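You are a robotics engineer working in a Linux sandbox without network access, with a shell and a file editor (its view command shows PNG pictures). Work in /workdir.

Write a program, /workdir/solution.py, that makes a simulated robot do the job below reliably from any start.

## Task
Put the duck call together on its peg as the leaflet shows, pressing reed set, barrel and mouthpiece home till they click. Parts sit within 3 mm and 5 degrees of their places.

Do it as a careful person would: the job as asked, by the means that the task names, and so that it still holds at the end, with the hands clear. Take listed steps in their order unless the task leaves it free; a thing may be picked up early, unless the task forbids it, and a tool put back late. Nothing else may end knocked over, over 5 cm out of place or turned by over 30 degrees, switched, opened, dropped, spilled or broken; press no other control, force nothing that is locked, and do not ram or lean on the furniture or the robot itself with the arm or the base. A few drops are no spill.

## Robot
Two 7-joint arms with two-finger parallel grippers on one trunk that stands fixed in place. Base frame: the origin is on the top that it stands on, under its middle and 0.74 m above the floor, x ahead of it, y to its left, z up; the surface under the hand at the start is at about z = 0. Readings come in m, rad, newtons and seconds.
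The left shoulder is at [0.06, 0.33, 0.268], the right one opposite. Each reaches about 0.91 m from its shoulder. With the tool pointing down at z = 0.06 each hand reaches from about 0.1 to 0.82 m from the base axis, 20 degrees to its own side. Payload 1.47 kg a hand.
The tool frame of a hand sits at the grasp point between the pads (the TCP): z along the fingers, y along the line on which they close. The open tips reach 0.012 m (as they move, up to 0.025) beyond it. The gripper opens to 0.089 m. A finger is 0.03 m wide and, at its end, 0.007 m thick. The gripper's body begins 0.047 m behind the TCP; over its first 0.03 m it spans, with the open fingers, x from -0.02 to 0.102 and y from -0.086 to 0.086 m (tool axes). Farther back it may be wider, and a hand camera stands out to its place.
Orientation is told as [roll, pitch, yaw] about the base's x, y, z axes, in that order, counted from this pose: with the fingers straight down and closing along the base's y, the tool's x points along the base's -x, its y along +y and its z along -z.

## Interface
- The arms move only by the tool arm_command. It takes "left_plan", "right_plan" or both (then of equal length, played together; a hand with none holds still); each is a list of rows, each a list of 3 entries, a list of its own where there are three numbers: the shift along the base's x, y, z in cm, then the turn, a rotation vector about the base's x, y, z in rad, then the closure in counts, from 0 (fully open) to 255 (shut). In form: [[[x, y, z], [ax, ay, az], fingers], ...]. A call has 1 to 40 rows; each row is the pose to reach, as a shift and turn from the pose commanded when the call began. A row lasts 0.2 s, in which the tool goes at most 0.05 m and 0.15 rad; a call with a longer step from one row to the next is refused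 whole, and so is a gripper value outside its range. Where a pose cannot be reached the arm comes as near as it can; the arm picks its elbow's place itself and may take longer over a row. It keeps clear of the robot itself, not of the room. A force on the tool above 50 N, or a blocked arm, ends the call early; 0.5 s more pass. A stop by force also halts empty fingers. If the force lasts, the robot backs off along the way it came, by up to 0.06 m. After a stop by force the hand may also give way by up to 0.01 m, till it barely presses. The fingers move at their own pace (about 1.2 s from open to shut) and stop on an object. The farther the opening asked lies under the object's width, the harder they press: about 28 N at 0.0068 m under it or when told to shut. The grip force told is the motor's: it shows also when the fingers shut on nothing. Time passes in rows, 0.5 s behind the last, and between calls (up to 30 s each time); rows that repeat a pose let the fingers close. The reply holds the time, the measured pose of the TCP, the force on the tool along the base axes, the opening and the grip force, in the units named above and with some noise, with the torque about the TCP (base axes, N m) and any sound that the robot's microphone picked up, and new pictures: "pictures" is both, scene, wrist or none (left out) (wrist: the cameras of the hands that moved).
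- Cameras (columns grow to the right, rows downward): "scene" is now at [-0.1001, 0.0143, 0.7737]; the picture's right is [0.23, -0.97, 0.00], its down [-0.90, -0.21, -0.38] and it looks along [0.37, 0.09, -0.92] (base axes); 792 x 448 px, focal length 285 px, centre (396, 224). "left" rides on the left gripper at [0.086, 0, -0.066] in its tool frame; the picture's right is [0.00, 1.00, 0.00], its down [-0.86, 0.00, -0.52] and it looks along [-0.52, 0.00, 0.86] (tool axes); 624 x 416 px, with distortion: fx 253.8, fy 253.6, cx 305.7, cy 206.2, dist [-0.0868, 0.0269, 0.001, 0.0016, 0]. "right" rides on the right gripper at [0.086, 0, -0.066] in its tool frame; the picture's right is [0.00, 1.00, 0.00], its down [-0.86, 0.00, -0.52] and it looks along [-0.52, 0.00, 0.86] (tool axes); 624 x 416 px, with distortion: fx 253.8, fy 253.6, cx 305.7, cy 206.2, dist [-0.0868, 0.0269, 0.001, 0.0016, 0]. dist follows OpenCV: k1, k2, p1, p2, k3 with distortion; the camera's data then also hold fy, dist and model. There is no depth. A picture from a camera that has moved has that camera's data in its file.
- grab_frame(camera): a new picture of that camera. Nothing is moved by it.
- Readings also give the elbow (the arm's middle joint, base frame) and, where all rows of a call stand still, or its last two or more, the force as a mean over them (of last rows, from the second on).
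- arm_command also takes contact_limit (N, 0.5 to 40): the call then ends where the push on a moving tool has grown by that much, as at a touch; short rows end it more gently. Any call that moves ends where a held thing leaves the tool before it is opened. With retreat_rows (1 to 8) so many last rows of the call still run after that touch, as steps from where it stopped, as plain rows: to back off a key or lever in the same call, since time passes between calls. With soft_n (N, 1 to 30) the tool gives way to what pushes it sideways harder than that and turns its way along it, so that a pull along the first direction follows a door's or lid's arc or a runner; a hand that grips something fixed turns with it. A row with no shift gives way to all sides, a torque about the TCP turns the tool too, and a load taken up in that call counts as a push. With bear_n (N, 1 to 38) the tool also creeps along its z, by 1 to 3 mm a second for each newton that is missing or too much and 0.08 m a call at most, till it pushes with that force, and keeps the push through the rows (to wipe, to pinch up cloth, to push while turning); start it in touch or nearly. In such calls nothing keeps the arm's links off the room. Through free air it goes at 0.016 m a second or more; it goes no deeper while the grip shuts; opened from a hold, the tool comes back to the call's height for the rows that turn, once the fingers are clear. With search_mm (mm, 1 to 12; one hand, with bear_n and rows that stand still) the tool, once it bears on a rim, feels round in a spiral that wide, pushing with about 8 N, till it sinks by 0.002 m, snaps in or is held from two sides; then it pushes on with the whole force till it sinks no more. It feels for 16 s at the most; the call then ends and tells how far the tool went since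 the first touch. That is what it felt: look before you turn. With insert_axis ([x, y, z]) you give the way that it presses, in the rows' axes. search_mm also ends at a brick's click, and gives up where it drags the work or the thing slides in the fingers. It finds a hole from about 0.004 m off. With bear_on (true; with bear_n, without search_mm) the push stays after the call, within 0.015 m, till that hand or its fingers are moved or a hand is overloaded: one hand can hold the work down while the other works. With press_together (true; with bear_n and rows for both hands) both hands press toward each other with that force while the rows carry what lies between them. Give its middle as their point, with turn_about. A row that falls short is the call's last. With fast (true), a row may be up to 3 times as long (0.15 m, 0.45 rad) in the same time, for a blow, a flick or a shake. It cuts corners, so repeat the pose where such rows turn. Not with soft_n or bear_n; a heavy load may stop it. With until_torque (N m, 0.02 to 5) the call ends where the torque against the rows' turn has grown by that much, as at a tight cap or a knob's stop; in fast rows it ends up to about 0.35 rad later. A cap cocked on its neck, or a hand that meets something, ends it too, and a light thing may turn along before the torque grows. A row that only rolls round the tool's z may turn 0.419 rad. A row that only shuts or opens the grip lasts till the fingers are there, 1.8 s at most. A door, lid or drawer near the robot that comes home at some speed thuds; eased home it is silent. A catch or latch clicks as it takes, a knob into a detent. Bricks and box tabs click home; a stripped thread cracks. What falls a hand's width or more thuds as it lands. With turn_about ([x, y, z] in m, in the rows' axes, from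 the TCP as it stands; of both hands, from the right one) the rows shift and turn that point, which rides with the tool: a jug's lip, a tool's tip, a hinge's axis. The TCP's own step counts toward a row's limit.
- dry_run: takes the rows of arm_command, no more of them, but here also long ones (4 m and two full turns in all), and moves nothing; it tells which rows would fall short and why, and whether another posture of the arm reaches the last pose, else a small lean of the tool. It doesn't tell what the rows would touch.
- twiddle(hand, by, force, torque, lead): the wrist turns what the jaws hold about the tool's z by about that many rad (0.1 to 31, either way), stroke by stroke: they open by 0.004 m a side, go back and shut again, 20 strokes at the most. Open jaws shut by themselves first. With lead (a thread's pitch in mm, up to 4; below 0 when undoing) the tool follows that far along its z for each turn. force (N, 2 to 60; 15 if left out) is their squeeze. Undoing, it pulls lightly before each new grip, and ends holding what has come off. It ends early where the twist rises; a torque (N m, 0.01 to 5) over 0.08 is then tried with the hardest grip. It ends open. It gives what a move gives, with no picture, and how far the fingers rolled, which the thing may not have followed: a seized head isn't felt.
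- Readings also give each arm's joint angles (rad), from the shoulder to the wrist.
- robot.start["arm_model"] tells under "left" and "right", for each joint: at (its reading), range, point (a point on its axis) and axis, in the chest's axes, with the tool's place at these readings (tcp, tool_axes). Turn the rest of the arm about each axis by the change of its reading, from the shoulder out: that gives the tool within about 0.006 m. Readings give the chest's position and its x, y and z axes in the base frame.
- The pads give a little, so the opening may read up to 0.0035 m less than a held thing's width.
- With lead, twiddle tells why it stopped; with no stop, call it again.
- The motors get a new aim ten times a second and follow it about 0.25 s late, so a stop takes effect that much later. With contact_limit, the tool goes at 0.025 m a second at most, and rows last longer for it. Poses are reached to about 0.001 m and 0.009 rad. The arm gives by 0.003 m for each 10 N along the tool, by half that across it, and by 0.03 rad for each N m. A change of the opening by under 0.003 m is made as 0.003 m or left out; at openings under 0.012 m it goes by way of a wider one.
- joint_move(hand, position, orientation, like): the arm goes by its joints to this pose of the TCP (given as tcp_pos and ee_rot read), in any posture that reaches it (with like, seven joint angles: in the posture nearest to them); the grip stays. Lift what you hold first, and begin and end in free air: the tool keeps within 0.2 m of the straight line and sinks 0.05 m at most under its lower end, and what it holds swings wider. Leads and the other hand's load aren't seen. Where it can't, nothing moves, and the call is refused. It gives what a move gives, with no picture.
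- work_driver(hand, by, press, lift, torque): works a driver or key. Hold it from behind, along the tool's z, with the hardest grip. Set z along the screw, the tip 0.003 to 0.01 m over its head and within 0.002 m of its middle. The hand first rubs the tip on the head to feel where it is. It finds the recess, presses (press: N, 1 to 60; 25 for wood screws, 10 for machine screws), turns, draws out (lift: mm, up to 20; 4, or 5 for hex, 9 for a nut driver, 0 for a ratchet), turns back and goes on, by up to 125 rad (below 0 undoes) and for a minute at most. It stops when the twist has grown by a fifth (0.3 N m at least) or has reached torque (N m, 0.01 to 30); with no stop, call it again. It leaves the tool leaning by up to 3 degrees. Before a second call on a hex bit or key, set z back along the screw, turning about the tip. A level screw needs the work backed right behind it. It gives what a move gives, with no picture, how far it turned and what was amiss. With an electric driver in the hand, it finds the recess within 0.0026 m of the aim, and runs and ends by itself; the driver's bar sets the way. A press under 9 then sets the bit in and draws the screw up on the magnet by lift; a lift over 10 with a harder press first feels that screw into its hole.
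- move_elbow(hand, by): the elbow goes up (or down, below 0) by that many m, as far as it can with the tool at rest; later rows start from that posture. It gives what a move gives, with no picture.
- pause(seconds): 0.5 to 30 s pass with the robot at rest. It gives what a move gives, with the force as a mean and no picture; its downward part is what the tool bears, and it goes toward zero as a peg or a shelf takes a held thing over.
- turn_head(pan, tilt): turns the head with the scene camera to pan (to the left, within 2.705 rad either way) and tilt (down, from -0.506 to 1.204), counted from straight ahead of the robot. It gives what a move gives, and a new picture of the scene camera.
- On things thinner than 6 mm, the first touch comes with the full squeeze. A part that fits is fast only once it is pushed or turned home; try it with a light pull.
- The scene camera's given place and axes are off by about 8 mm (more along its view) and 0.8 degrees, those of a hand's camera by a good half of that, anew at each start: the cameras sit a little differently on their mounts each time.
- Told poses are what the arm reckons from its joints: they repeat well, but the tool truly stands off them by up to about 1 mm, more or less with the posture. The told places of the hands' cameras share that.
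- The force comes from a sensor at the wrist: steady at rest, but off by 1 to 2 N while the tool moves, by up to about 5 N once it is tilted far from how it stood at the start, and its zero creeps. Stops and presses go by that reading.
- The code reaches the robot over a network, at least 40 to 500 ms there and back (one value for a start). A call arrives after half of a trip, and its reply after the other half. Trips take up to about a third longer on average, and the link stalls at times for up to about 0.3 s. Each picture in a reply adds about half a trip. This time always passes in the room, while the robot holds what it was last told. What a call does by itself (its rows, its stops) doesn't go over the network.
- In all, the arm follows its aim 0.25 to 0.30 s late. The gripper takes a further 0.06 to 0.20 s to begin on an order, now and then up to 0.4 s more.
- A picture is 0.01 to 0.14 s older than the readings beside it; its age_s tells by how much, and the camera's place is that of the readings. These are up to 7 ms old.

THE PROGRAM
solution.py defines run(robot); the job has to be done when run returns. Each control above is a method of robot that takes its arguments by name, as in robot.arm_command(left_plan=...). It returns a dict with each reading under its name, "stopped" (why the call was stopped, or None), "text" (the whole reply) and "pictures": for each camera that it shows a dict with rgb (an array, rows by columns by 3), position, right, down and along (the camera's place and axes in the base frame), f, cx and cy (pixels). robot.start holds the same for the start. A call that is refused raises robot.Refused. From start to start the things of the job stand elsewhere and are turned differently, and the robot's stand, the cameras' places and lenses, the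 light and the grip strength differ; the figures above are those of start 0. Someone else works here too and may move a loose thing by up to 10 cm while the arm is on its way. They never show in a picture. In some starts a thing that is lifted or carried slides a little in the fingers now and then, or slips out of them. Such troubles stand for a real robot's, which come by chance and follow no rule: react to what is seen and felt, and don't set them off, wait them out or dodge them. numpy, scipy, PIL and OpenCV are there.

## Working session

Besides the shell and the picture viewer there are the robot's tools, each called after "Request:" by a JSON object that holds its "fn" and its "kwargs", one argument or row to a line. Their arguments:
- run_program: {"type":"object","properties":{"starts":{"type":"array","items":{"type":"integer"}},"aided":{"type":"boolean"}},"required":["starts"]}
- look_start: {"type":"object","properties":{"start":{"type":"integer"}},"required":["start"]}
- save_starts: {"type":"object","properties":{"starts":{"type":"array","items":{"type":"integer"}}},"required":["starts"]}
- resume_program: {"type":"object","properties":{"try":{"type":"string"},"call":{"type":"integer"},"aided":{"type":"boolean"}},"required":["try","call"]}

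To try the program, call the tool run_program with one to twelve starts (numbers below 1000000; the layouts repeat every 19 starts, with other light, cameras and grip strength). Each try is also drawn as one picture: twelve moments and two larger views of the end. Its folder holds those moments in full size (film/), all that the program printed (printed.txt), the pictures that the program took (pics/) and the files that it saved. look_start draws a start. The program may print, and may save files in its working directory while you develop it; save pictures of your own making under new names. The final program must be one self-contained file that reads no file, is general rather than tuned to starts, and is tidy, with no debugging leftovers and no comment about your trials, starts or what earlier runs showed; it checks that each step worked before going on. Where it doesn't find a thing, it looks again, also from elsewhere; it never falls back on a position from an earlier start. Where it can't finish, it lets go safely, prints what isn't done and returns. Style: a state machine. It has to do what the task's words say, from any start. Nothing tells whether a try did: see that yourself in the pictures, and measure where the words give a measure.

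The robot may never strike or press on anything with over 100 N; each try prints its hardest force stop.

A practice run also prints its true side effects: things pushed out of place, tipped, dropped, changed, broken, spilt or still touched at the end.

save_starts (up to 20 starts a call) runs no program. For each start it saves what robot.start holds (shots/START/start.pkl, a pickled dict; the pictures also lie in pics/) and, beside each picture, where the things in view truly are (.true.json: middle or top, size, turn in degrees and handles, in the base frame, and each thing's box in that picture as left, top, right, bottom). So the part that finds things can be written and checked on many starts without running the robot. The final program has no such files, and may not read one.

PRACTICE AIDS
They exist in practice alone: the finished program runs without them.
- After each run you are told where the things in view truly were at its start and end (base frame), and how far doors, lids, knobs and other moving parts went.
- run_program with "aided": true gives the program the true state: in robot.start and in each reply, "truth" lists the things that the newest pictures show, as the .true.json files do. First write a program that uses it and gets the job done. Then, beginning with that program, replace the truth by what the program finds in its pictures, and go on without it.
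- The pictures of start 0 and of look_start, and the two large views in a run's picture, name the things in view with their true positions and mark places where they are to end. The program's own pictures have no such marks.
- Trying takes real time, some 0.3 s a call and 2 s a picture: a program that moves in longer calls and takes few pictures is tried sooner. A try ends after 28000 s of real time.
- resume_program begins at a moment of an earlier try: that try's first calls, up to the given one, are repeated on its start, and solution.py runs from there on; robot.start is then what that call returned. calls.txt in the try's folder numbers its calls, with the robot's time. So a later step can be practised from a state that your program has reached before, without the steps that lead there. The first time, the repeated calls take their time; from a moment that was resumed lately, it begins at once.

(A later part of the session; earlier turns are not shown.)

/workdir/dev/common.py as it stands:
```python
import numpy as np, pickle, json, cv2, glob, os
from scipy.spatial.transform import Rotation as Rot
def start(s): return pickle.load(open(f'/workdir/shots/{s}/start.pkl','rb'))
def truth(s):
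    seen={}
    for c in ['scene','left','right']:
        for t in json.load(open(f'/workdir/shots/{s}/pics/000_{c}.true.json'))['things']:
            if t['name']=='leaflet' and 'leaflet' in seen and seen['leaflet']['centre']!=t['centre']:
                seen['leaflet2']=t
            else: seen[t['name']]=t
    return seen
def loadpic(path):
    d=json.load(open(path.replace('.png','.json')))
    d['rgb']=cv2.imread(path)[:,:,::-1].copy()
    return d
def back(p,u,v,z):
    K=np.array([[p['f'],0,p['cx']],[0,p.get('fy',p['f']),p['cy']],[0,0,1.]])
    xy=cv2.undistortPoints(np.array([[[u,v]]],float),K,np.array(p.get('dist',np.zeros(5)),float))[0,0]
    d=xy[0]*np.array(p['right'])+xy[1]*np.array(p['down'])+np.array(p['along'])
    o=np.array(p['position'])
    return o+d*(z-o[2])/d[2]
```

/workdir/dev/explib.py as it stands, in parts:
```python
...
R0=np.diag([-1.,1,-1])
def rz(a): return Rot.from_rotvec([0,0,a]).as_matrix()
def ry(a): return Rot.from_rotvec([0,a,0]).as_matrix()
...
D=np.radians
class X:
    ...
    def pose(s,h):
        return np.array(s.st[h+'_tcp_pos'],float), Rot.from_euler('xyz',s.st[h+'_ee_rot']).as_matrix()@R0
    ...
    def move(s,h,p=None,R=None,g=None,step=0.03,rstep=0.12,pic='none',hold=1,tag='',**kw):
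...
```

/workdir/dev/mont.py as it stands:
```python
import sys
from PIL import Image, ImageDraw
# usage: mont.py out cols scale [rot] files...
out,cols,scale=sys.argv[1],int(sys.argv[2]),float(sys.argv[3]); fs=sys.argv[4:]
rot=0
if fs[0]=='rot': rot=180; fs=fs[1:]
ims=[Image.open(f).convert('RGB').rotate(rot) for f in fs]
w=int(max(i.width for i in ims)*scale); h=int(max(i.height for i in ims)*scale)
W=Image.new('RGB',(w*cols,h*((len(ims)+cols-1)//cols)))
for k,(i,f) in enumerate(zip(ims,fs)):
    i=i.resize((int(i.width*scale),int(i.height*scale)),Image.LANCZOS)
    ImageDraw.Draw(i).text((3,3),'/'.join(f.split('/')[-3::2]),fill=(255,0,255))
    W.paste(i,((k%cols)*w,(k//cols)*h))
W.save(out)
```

View /workdir/view/a.png

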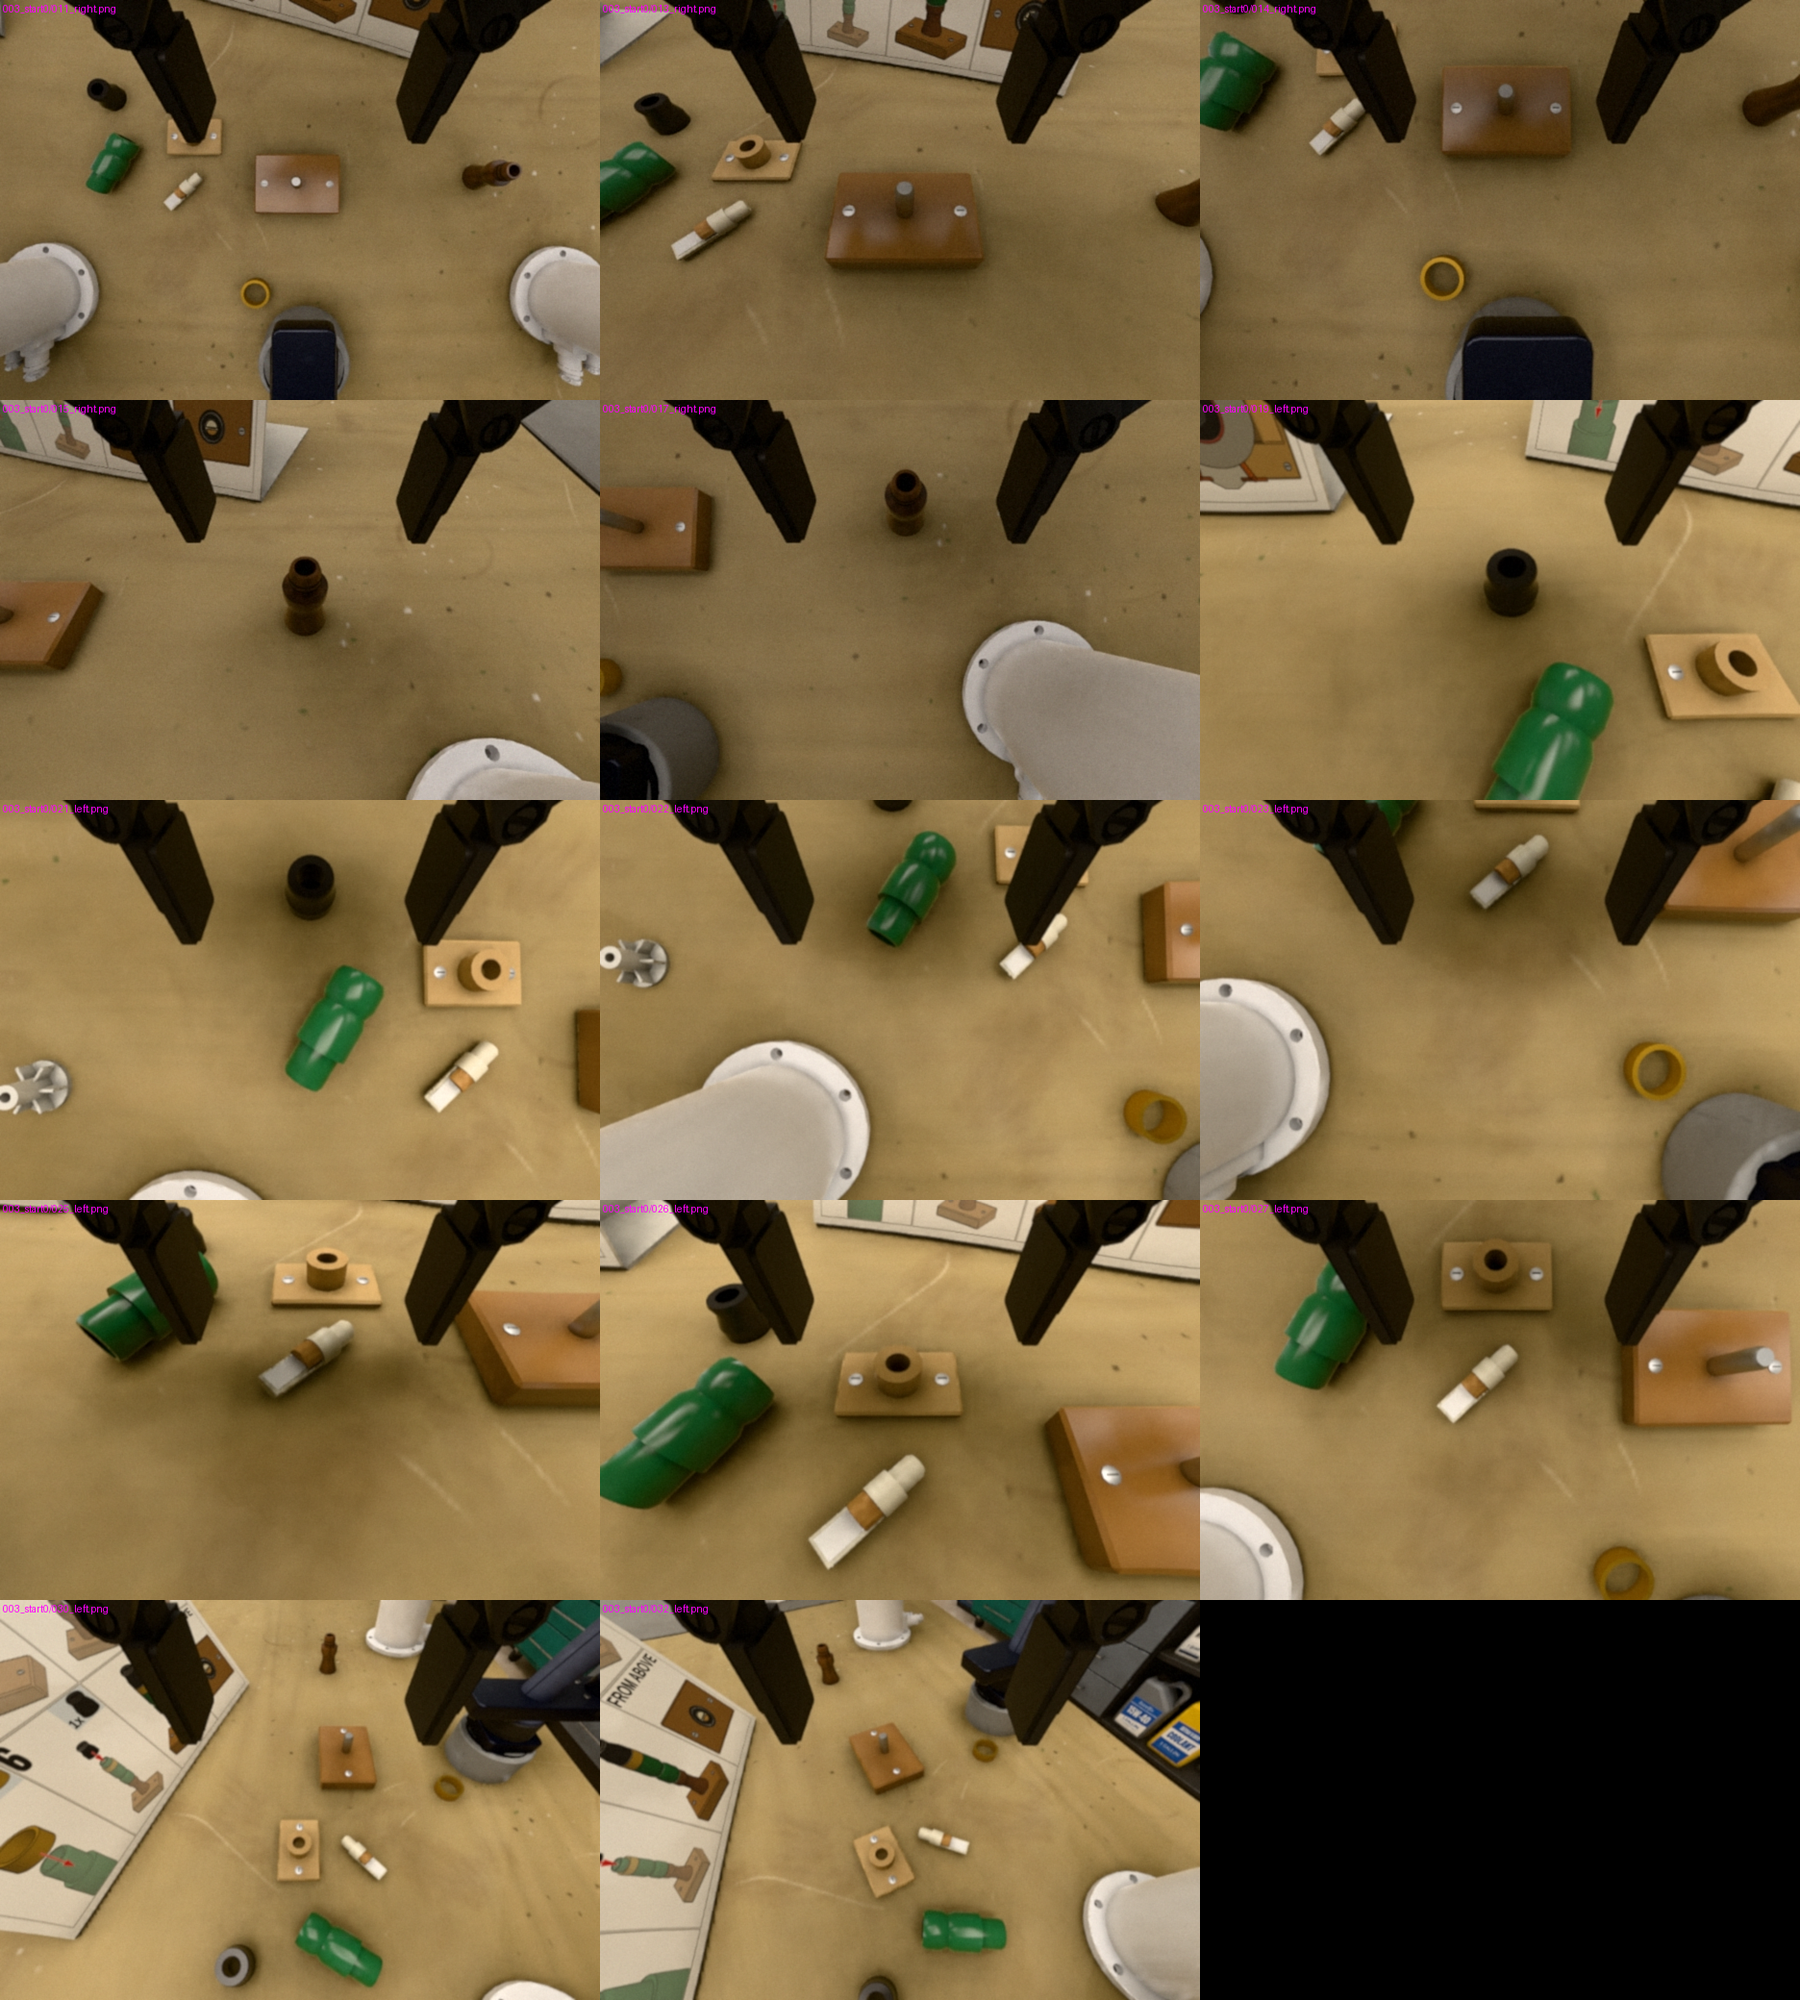

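```bash
cd /workdir; cat > dev/kin.py <<'EOF'
import numpy as np
from scipy.spatial.transform import Rotation as Rot
def rotm(ax,a):
    x,y,z=ax; c,s=np.cos(a),np.sin(a); C=1-c
    return np.array([[c+x*x*C,x*y*C-z*s,x*z*C+y*s],[y*x*C+z*s,c+y*y*C,y*z*C-x*s],[z*x*C-y*s,z*y*C+x*s,c+z*z*C]])
class Kin:
    def __init__(s,start,h):
        m=start['arm_model'][h]; c=np.array(start['chest position'])
        s.at=np.array(m['at']); s.rng=np.array(m['range']); s.pt=np.array(m['point'])+c; s.ax=np.array(m['axis']); s.ax/=np.linalg.norm(s.ax,axis=1)[:,None]
        s.tcp=np.array(m['tcp'])+c; s.R=Rot.from_matrix(np.array(m['tool_axes']).T).as_matrix()
    def fk(s,q):
        R=np.eye(3); t=np.zeros(3); P=[];A=[]
        for i in range(7):
            P.append(R@s.pt[i]+t); A.append(R@s.ax[i])
            Ri=rotm(s.ax[i],q[i]-s.at[i]); t=t+R@(s.pt[i]-Ri@s.pt[i]); R=R@Ri
        return R@s.tcp+t,R@s.R,np.array(P),np.array(A)
    def ik(s,p,R,q0,it=100):
        q=np.array(q0,float)
        for _ in range(it):
            pp,RR,P,A=s.fk(q)
            e=np.r_[p-pp,0.3*Rot.from_matrix(R@RR.T).as_rotvec()]
            if np.linalg.norm(e)<1e-4: return q
            J=np.r_[np.cross(A,pp-P).T,0.3*A.T]
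            dq=J.T@np.linalg.solve(J@J.T+1e-4*np.eye(6),e); dq*=min(1,0.4/np.abs(dq).max())
            q=np.clip(q+dq,s.rng[:,0]+0.03,s.rng[:,1]-0.03)
        return None
EOF
python3 -c "
import sys; sys.path.insert(0,'dev')
from common import *; from kin import *
np.set_printoptions(precision=4,suppress=True)
for s in (0,4,9):
  for h in ('left','right'):
    k=Kin(start(s),h); p,R,P,A=k.fk(np.zeros(7)); print(s,h,p,R.round(3).tolist()); print(np.c_[P,A]) if s==0 else None
"
python3 -c "
import sys; sys.path.insert(0,'dev')
from common import *
W=np.zeros((4*240,5*240,3),np.uint8)
for s in range(19):
    p=start(s)['pictures']['scene']; t=truth(s)['reed set']; b=t.get('box')
    d=json.load(open(f'shots/{s}/pics/000_scene.true.json'))['things']; b=[t for t in d if t['name']=='reed set'][0]['box']
    cx,cy=(b[0]+b[2])//2,(b[1]+b[3])//2
    W[(s//5)*240:(s//5+1)*240,(s%5)*240:(s%5+1)*240]=cv2.resize(p['rgb'][cy-20:cy+20,cx-20:cx+20],(240,240),interpolation=cv2.INTER_CUBIC)
cv2.imwrite('view/a.png',W[:,:,::-1])
"
```

```text
0 left [-0.0407  0.3301  1.1502] [[-1.0, 0.0, -0.0], [-0.0, -1.0, 0.0], [-0.0, 0.0, 1.0]]
[[ 0.0601  0.33    0.2679  0.      0.     -1.    ]
 [ 0.0601  0.33    0.2679 -0.      1.      0.    ]
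 [ 0.0602  0.33    0.5609  0.      0.     -1.    ]
 [ 0.1126  0.33    0.5609 -0.      1.      0.    ]
 [ 0.0351  0.33    0.9035  0.0001  0.     -1.    ]
 [ 0.0351  0.33    0.9035 -0.      1.     -0.    ]
 [-0.0408  0.33    1.0005  0.0001 -0.     -1.    ]]
0 right [-0.0409 -0.33    1.1502] [[-1.0, -0.0, -0.0], [0.0, -1.0, -0.0], [-0.0, -0.0, 1.0]]
[[ 0.0601 -0.33    0.2679  0.      0.      1.    ]
 [ 0.0601 -0.33    0.2679  0.0001  1.      0.    ]
 [ 0.0601 -0.33    0.5609 -0.      0.      1.    ]
 [ 0.1126 -0.33    0.5609 -0.0001  1.      0.    ]
 [ 0.0351 -0.33    0.9034  0.     -0.      1.    ]
 [ 0.0351 -0.33    0.9034 -0.0001  1.      0.    ]
 [-0.0409 -0.33    1.0004 -0.0001 -0.0001  1.    ]]
4 left [-0.041   0.33    1.1505] [[-1.0, -0.0, -0.0], [0.0, -1.0, 0.0], [-0.0, 0.0, 1.0]]
4 right [-0.0411 -0.3301  1.1504] [[-1.0, 0.0, 0.0], [-0.0, -1.0, -0.0], [0.0, -0.0, 1.0]]
9 left [-0.0409  0.3298  1.1505] [[-1.0, -0.0, -0.0], [0.0, -1.0, -0.0], [-0.0, -0.0, 1.0]]
9 right [-0.0409 -0.3301  1.1506] [[-1.0, 0.0, -0.0], [-0.0, -1.0, 0.0], [-0.0, 0.0, 1.0]]
```

View /workdir/view/a.png

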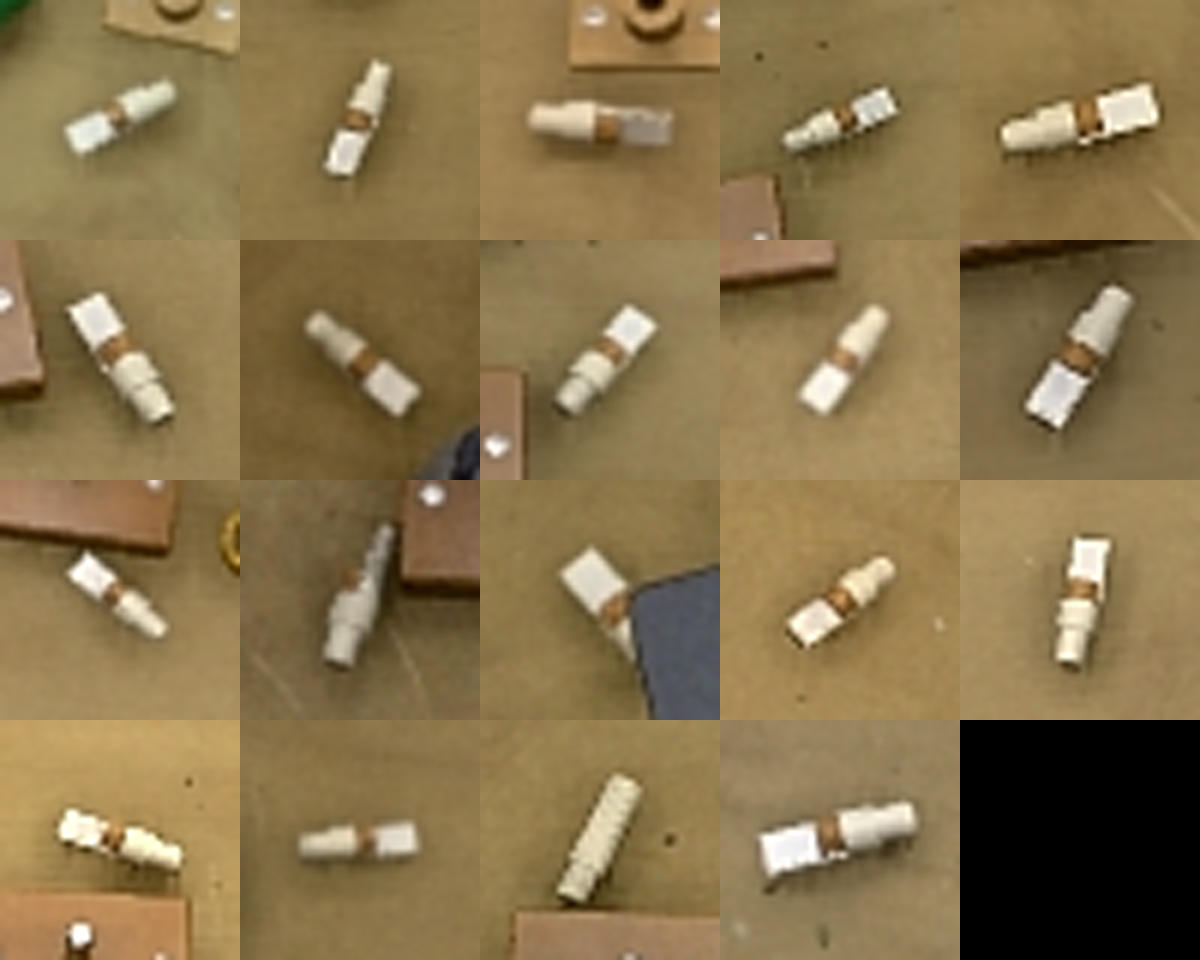

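```bash
cd /workdir; cat dev/explib.py dev/kin.py > solution.py; cat >> solution.py <<'EOF'
def dry(x,h,pts,show=False):
    p0,Ra=x.pose(h)
    rows=[[((np.array(p)-p0)*100).tolist(),Rot.from_matrix(R@Ra.T).as_rotvec().tolist(),x.g[h]] for p,R in pts]
    r=x.r.dry_run(**{h+'_plan':rows})
    if show: print({k:v for k,v in r.items() if k!='text'})
    print('DRY',h,np.array(pts[-1][0]),r['text'])
def run(robot):
    x=X(robot)
    x.move('right',[0.3,-0.3,0.3],R0)
    x.move('left',[0.25,0.1,0.25],R0)
    for i,yaw in enumerate((0,45,90,135,180)):
        dry(x,'left',[([0.12,0.1,0.2],rz(D(yaw))@R0),([0.068,0.06,0.1],rz(D(yaw))@R0),([0.068,0.06,0.02],rz(D(yaw))@R0)],i==0)
    x.move('left',[0.22,0.1,0.15],rz(D(90))@R0,pic='wrist')
    x.move('left',[0.22,0.05,0.15],rz(D(170))@R0,pic='wrist')
    x.move('left',[0.2,0.0,0.13],rz(D(180))@ry(D(-20))@R0,pic='wrist')
    x.move('left',[0.3,0.2,0.25],rz(D(90))@R0,pic='none')
    x.move('left',[0.3,0.3,0.25],rz(D(0))@R0,pic='none')
    x.move('right',[0.25,-0.15,0.2],rz(D(90))@R0,pic='none')
    x.move('right',[0.15,-0.12,0.14],rz(D(130))@ry(D(-20))@R0,pic='wrist')
    x.move('right',[0.07,-0.11,0.14],rz(D(110))@ry(D(-10))@R0,pic='wrist')
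    x.move('right',[0.15,-0.12,0.25],rz(D(130))@ry(D(-40))@R0,pic='wrist')
    x.move('right',[0.3,-0.1,0.25],rz(D(90))@ry(D(-70))@R0,pic='both')
    x.move('right',[0.3,0.05,0.25],rz(D(90))@ry(D(-100))@R0,pic='both')
EOF
```

```text
(no output)
```

Request:
{"fn": "run_program", "kwargs": {
  "starts": [0],
  "aided": true
}}

```text
start 0: the program ran to its end; ended at 35 s after 18 calls; force stops 0; side effects: none; picture: runs/004_start0/film.png
truly, at the start (base frame, m): call insert middle [0.212, -0.217, 0.032], turned -142.0 degrees; brass band middle [0.068, 0.06, 0.006], turned 17.0 degrees; reed set middle [0.191, 0.151, 0.008], turned 43.0 degrees; call barrel middle [0.224, 0.238, 0.016], turned -121.0 degrees; mouthpiece middle [0.313, 0.252, 0.014], turned 105.0 degrees; leaflet middle [0.506, 0.007, 0.133], turned -107.0 degrees; pump cover middle [0.22, 0.61, 0.139], turned -90.0 degrees; new impeller middle [0.18, 0.44, 0.012], turned -90.0 degrees; leaflet middle [0.489, 0.61, 0.133], turned -90.0 degrees
truly, at the end (base frame, m): call insert middle [0.212, -0.217, 0.032], turned -142.0 degrees; brass band middle [0.068, 0.06, 0.006], turned 17.0 degrees; reed set middle [0.191, 0.151, 0.008], turned 43.0 degrees; call barrel middle [0.224, 0.238, 0.016], turned -121.0 degrees; mouthpiece middle [0.313, 0.252, 0.014], turned 105.0 degrees; new impeller middle [0.18, 0.44, 0.012], turned -90.0 degrees; pump cover middle [0.22, 0.61, 0.139], turned -90.0 degrees; leaflet middle [0.506, 0.007, 0.133], turned -107.0 degrees; leaflet middle [0.489, 0.61, 0.133], turned -90.0 degrees
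0.0 rad; no clear posture reaches the last pose from here; it does with the tool turned by [-0.524, 0.0, 0.0] rad about the base axes)
DRY left [0.068 0.06  0.02 ] left hand would fall short: row 3 (row 3: the arm would meet the robot's body; short by 0.044 m and 0.0 rad; no clear posture reaches the last pose from here)
DRY left [0.068 0.06  0.02 ] left hand would fall short: row 3 (row 3: the arm would meet the robot's body; short by 0.078 m and 0.0 rad; no clear posture reaches the last pose from here)
DRY left [0.068 0.06  0.02 ] every row is in reach
 left t 10.8 p [0.2198, 0.0999, 0.1498] r [0.003, -0.005, 1.571] F [0.1, 0.0, -0.1] T [-0.01, 0.01, -0.01] w 0.0887 0.0 q [1.07, -0.572, -0.11, 2.791, -0.073, 0.929, -0.55]  
 left t 14.2 p [0.2206, 0.0501, 0.1504] r [-0.002, 0.002, 2.967] F [-0.2, -0.2, -0.2] T [0.02, -0.02, 0.0] w 0.0887 0.1 q [0.85, -0.407, 0.201, 2.669, 0.099, 0.874, 0.798]  
 left t 16.1 p [0.1999, -0.0005, 0.1297] r [0.002, -0.347, -3.14] F [-0.2, 0.2, -0.2] T [-0.03, 0.0, 0.02] w 0.0887 0.0 q [0.862, -0.087, 0.145, 2.433, 0.361, 1.014, 0.782]  
 left t 19.9 p [0.2998, 0.201, 0.2502] r [-0.002, 0.0, 1.571] F [0.0, 0.0, -0.1] T [-0.01, 0.0, -0.01] w 0.0887 0.1 q [0.843, -0.754, -0.276, 2.585, -0.195, 1.295, -0.878]  
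 left t 23.6 p [0.3003, 0.2992, 0.25] r [0.002, -0.002, -0.003] F [-0.1, -0.2, -0.2] T [0.02, -0.02, -0.01] w 0.0887 0.0 q [1.108, -1.143, -0.648, 2.606, -0.585, 1.585, -2.351]  
 right t 27.4 p [0.25, -0.1498, 0.2003] r [0.0, -0.003, 1.574] F [-0.3, -0.1, 0.0] T [0.0, -0.05, -0.01] w 0.0887 0.0 q [2.039, -1.388, -0.899, 2.646, -0.89, 1.7, -3.061]  
 right t 28.9 p [0.2022, -0.1355, 0.1724] r [0.033, -0.16, 1.892] F [0.1, -0.3, 0.1] T [0.05, 0.02, 0.0] w 0.0887 0.0 q [2.344, -2.019, -0.922, 2.761, -1.098, 2.056, -3.061]  
 right t 30.9 p [0.0696, -0.1106, 0.1398] r [-0.002, -0.178, 1.92] F [0.1, 0.1, 0.1] T [-0.02, 0.02, 0.0] w 0.0887 0.1 q [2.447, -1.723, -0.972, 3.011, -1.066, 1.634, -2.737]  
 right t 32.6 p [0.1003, -0.1132, 0.1826] r [0.023, -0.372, 2.047] F [0.0, -0.1, 0.0] T [-0.01, 0.0, -0.01] w 0.0887 0.1 q [2.285, -2.023, -0.906, 2.976, -0.988, 1.747, -3.065]  
 right t 33.6 p [0.1017, -0.1125, 0.1834] r [0.021, -0.375, 2.038] F [0.3, 0.0, 0.3] T [-0.02, 0.05, 0.01] w 0.0887 0.0 q [2.279, -2.023, -0.902, 2.976, -0.99, 1.744, -3.061]  
 right t 34.8 p [0.1028, -0.11, 0.1852] r [0.019, -0.382, 2.032] F [-0.4, 0.4, 0.0] T [-0.06, -0.05, -0.01] w 0.0887 0.1 q [2.283, -2.018, -0.904, 2.972, -0.995, 1.735, -3.056]
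```

```bash
cd /workdir; head -9 runs/004_start0/printed.txt | cut -c1-420; python3 dev/mont.py view/a.png 3 0.8 $(ls runs/004_start0/pics/*.png | sed -n '4,12p')
```

```text
 right t 3.2 p [0.2996, -0.2998, 0.2997] r [0.002, 0.0, 0.0] F [0.0, 0.2, 0.0] T [-0.03, 0.01, -0.01] w 0.0887 0.0 q [0.374, -0.853, -0.164, 2.505, -0.122, 1.484, -2.868]  
 left t 6.0 p [0.2499, 0.0998, 0.2497] r [-0.002, 0.001, 0.0] F [0.0, -0.2, 0.1] T [0.02, -0.01, 0.0] w 0.0887 0.1 q [1.407, -0.686, -0.428, 2.517, -0.276, 1.274, -1.991]  
{'stopped': None, 'every row is in reach': '', 'truth': [{'name': 'call insert', 'centre': [0.212, -0.217, 0.032], 'size': [0.034, 0.032, 0.063], 'yaw': -142.0, 'tilt': 0, 'foot_top_z': [0.0, 0.063]}, {'name': 'brass band', 'centre': [0.068, 0.06, 0.006], 'size': [0.034, 0.033, 0.012], 'yaw': 17.0, 'tilt': 0, 'foot_top_z': [0.0, 0.012]}, {'name': 'reed set', 'centre': [0.191, 0.151, 0.008], 'size': [0.015, 0.016, 0.0
DRY left [0.068 0.06  0.02 ] every row is in reach
DRY left [0.068 0.06  0.02 ] left hand would fall short: row 2, 3 (row 2: the arm would meet the robot's body; short by 0.022 m and 0.0 rad; no clear posture reaches the last pose from here; it does with the tool turned by [-0.524, 0.0, 0.0] rad about the base axes)
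DRY left [0.068 0.06  0.02 ] left hand would fall short: row 3 (row 3: the arm would meet the robot's body; short by 0.044 m and 0.0 rad; no clear posture reaches the last pose from here)
DRY left [0.068 0.06  0.02 ] left hand would fall short: row 3 (row 3: the arm would meet the robot's body; short by 0.078 m and 0.0 rad; no clear posture reaches the last pose from here)
DRY left [0.068 0.06  0.02 ] every row is in reach
 left t 10.8 p [0.2198, 0.0999, 0.1498] r [0.003, -0.005, 1.571] F [0.1, 0.0, -0.1] T [-0.01, 0.01, -0.01] w 0.0887 0.0 q [1.07, -0.572, -0.11, 2.791, -0.073, 0.929, -0.55]  
```

View /workdir/view/a.png

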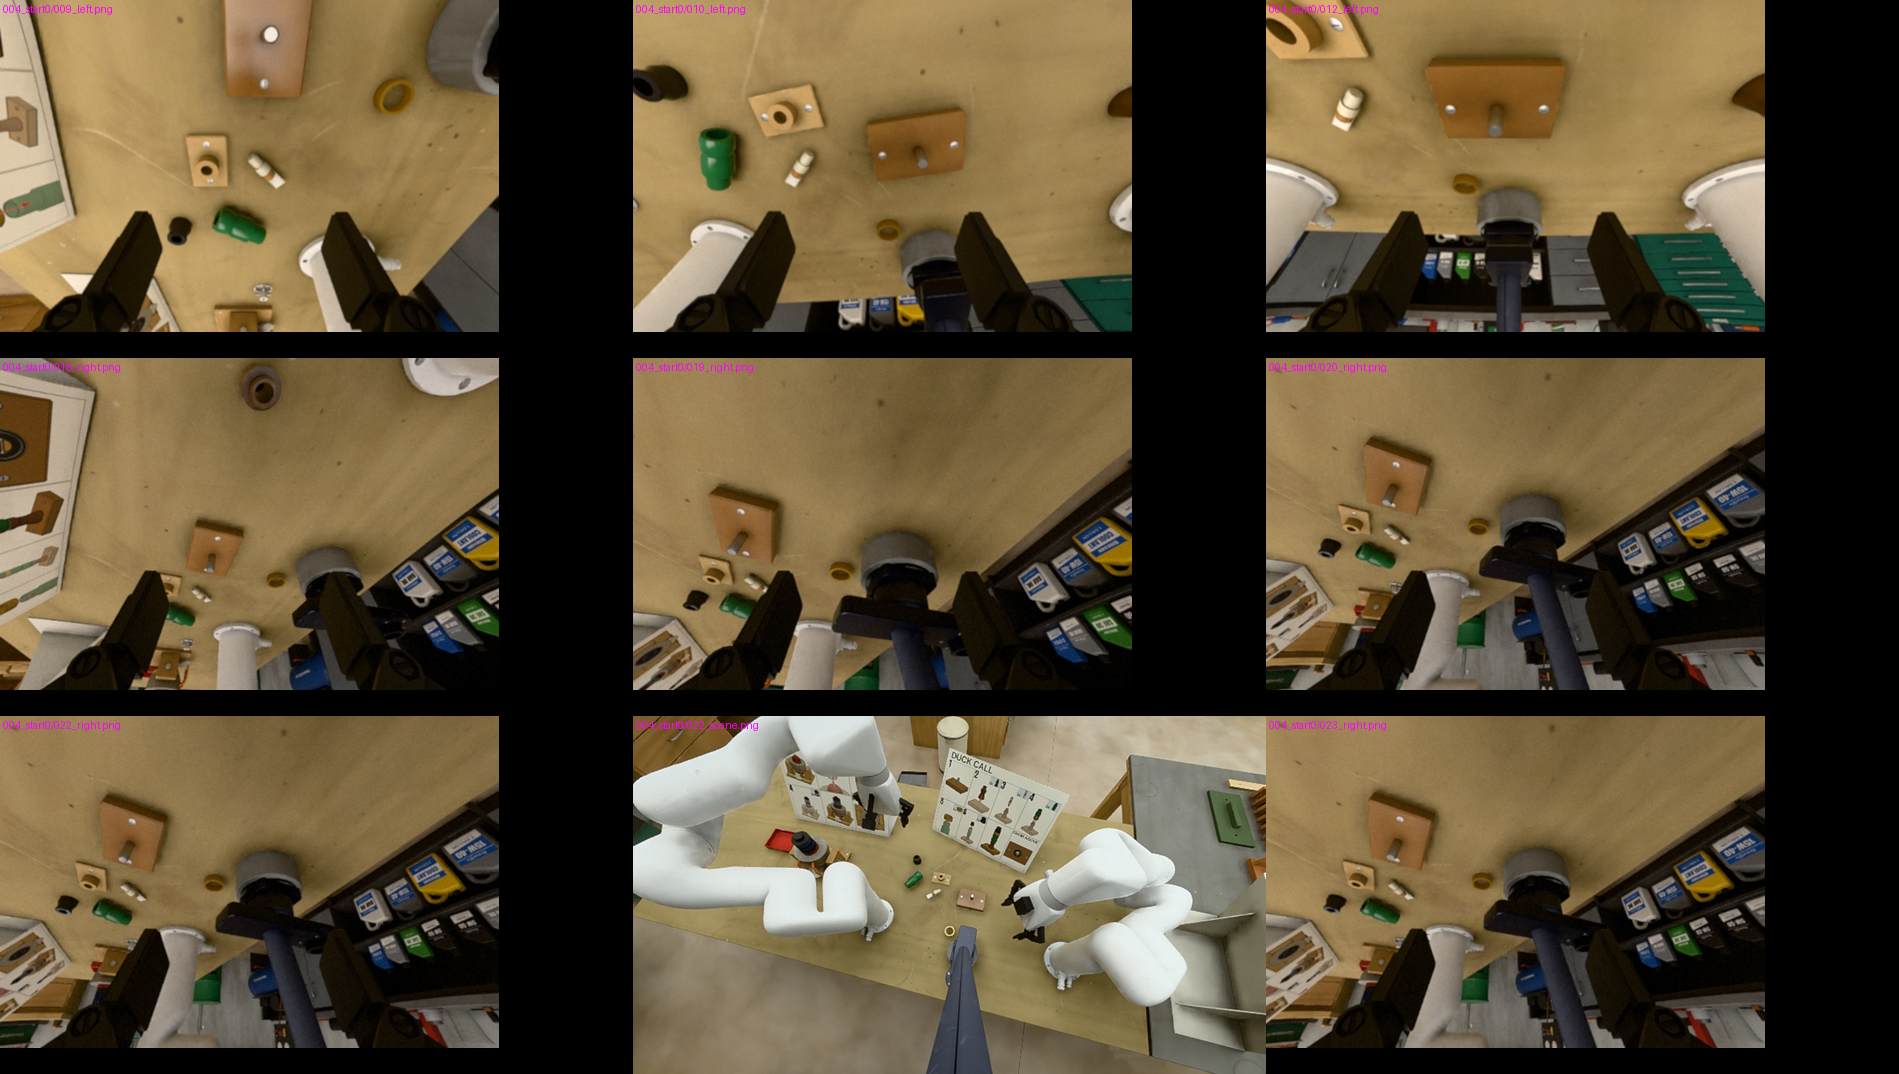

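View /workdir/runs/004_start0/film.png

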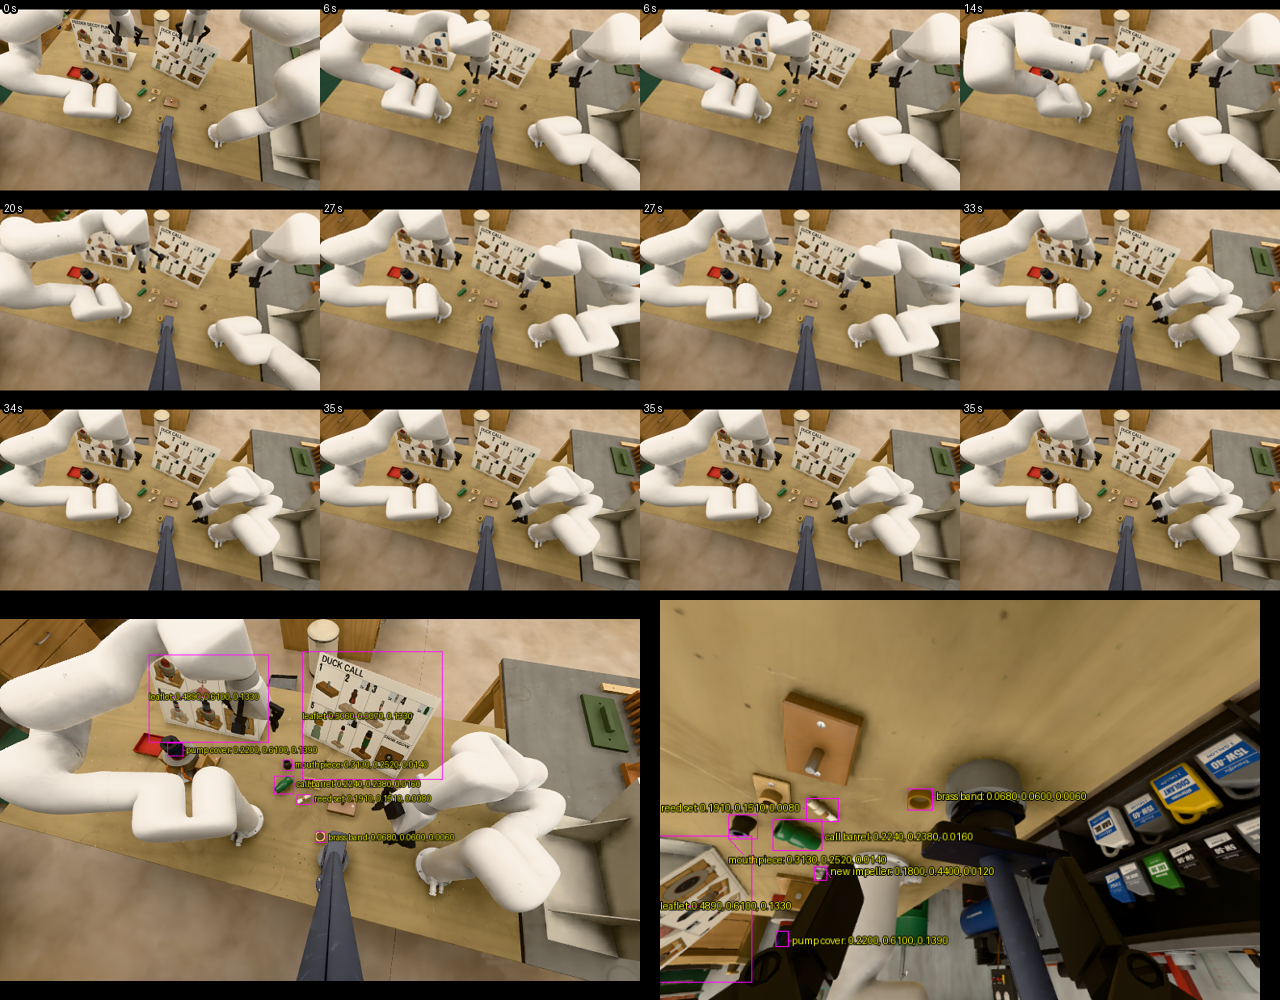

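```bash
cd /workdir; cat >> dev/common.py <<'EOF'
def proj(p,X):
    X=np.atleast_2d(X)-np.array(p['position'])
    c=X@np.array([p['right'],p['down'],p['along']]).T
    x,y=c[:,0]/c[:,2],c[:,1]/c[:,2]
    k1,k2,p1,p2,k3=p.get('dist',np.zeros(5)); r2=x*x+y*y; g=1+k1*r2+k2*r2*r2+k3*r2**3
    xd=x*g+2*p1*x*y+p2*(r2+2*x*x); yd=y*g+p1*(r2+2*y*y)+2*p2*x*y
    return np.c_[xd*p['f']+p['cx'],yd*p.get('fy',p['f'])+p['cy']]
def circ(c,r,n=48):
    a=np.linspace(0,2*np.pi,n+1); return np.array(c)+r*np.c_[np.cos(a),np.sin(a),0*a]
def draw(im,uv,S,col=(255,0,255),off=(0,0)):
    cv2.polylines(im,[np.round(((uv-off+0.5)*S-0.5)*16).astype(np.int32)],False,col,1,cv2.LINE_AA,4)
def boxlines(lo,hi):
    x0,y0,z0=lo;x1,y1,z1=hi
    L=[np.array([[x0,y0,z],[x1,y0,z],[x1,y1,z],[x0,y1,z],[x0,y0,z]]) for z in (z0,z1)]
    return L+[np.array([[x,y,z0],[x,y,z1]]) for x in (x0,x1) for y in (y0,y1)]
EOF
cat > dev/t1.py <<'EOF'
import sys; sys.path.insert(0,'dev')
from common import *
L=[circ([0,0,0],0.05),circ([0,0,0.045],0.05)]+boxlines([-0.08,-0.025,0.09],[0.085,0.025,0.12])+[np.array([[-0.01,0,0.12],[-0.12,0,0.7]])]
out=[]
for f in ['004_start0/pics/019_right','004_start0/pics/020_right','004_start0/pics/012_left','003_start0/pics/030_left','003_start0/pics/014_right','003_start0/pics/011_right']:
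    p=loadpic('runs/'+f+'.png'); im=cv2.resize((255*(p['rgb']/255.)**0.6).astype(np.uint8),None,fx=1.25,fy=1.25)
    for l in L: draw(im,proj(p,l),1.25)
    out.append(im)
cv2.imwrite('view/a.png',np.vstack([np.hstack(out[i:i+2]) for i in (0,2,4)])[:,:,::-1])
EOF
python3 dev/t1.py
```

```text
/workdir/dev/common.py:32: RuntimeWarning: invalid value encountered in cast
  cv2.polylines(im,[np.round(((uv-off+0.5)*S-0.5)*16).astype(np.int32)],False,col,1,cv2.LINE_AA,4)
```

View /workdir/view/a.png

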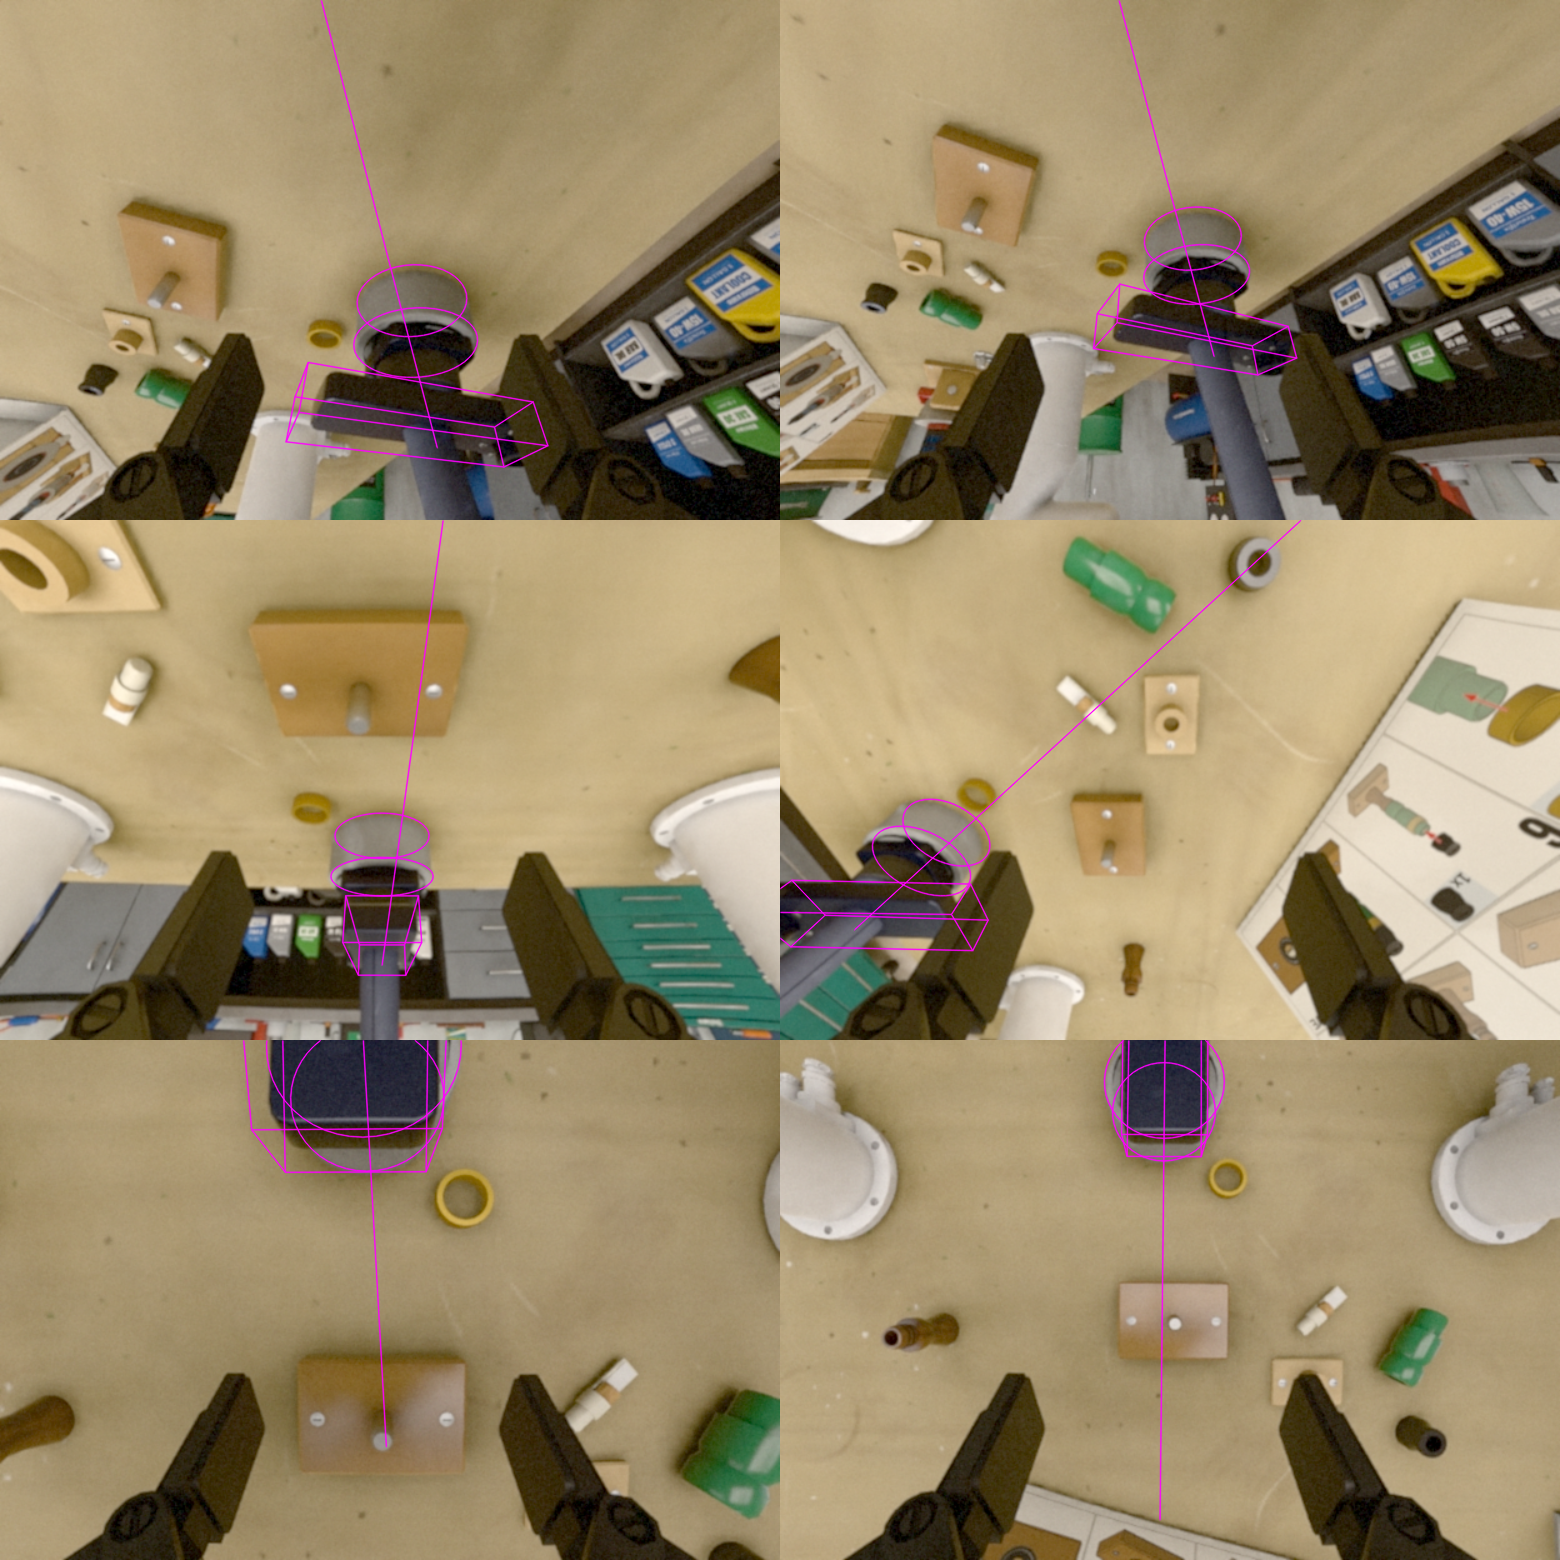

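```bash
cd /workdir; cat > dev/t1.py <<'EOF'
import sys; sys.path.insert(0,'dev')
from common import *
np.set_printoptions(precision=4,suppress=True,linewidth=200)
R0=np.diag([-1.,1,-1]); M=[]
for s in range(19):
    d=start(s)
    for h in ('left','right'):
        R=Rot.from_euler('xyz',d[h+'_ee_rot']).as_matrix()@R0; p=d['pictures'][h]
        M.append(np.r_[R.T@(p['position']-d[h+'_tcp_pos']),R.T@p['along'],R.T@p['right'],p['f'],p['fy'],p['cx'],p['cy'],p['dist'][:2],d[h+'_grip_width']])
M=np.array(M); print(M.mean(0)); print(M.std(0))
ims=[start(s)['pictures'][h]['rgb'][240:416,40:580] for s in range(6) for h in ('left','right')]
cv2.imwrite('view/a.png',np.vstack([np.hstack(ims[i:i+3]) for i in range(0,12,3)])[:,:,::-1])
p=loadpic('runs/003_start0/pics/021_left.png'); im=cv2.resize((255*(p['rgb'][250:416,30:600]/255.)**0.45).astype(np.uint8),None,fx=2.8,fy=2.8,interpolation=cv2.INTER_CUBIC)
a=cv2.imread('view/a.png'); a=np.vstack([a[:,:1596],im[:,:,::-1]]); cv2.imwrite('view/a.png',a)
EOF
python3 dev/t1.py
```

```text
[  0.0865   0.0001  -0.0661  -0.517   -0.0002   0.856    0.       1.       0.0003 253.8    253.6    305.7    206.2     -0.0868   0.0269   0.0888]
[0.0006 0.0005 0.0007 0.0007 0.001  0.0004 0.0008 0.     0.0009 0.     0.     0.     0.     0.     0.     0.0001]
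```

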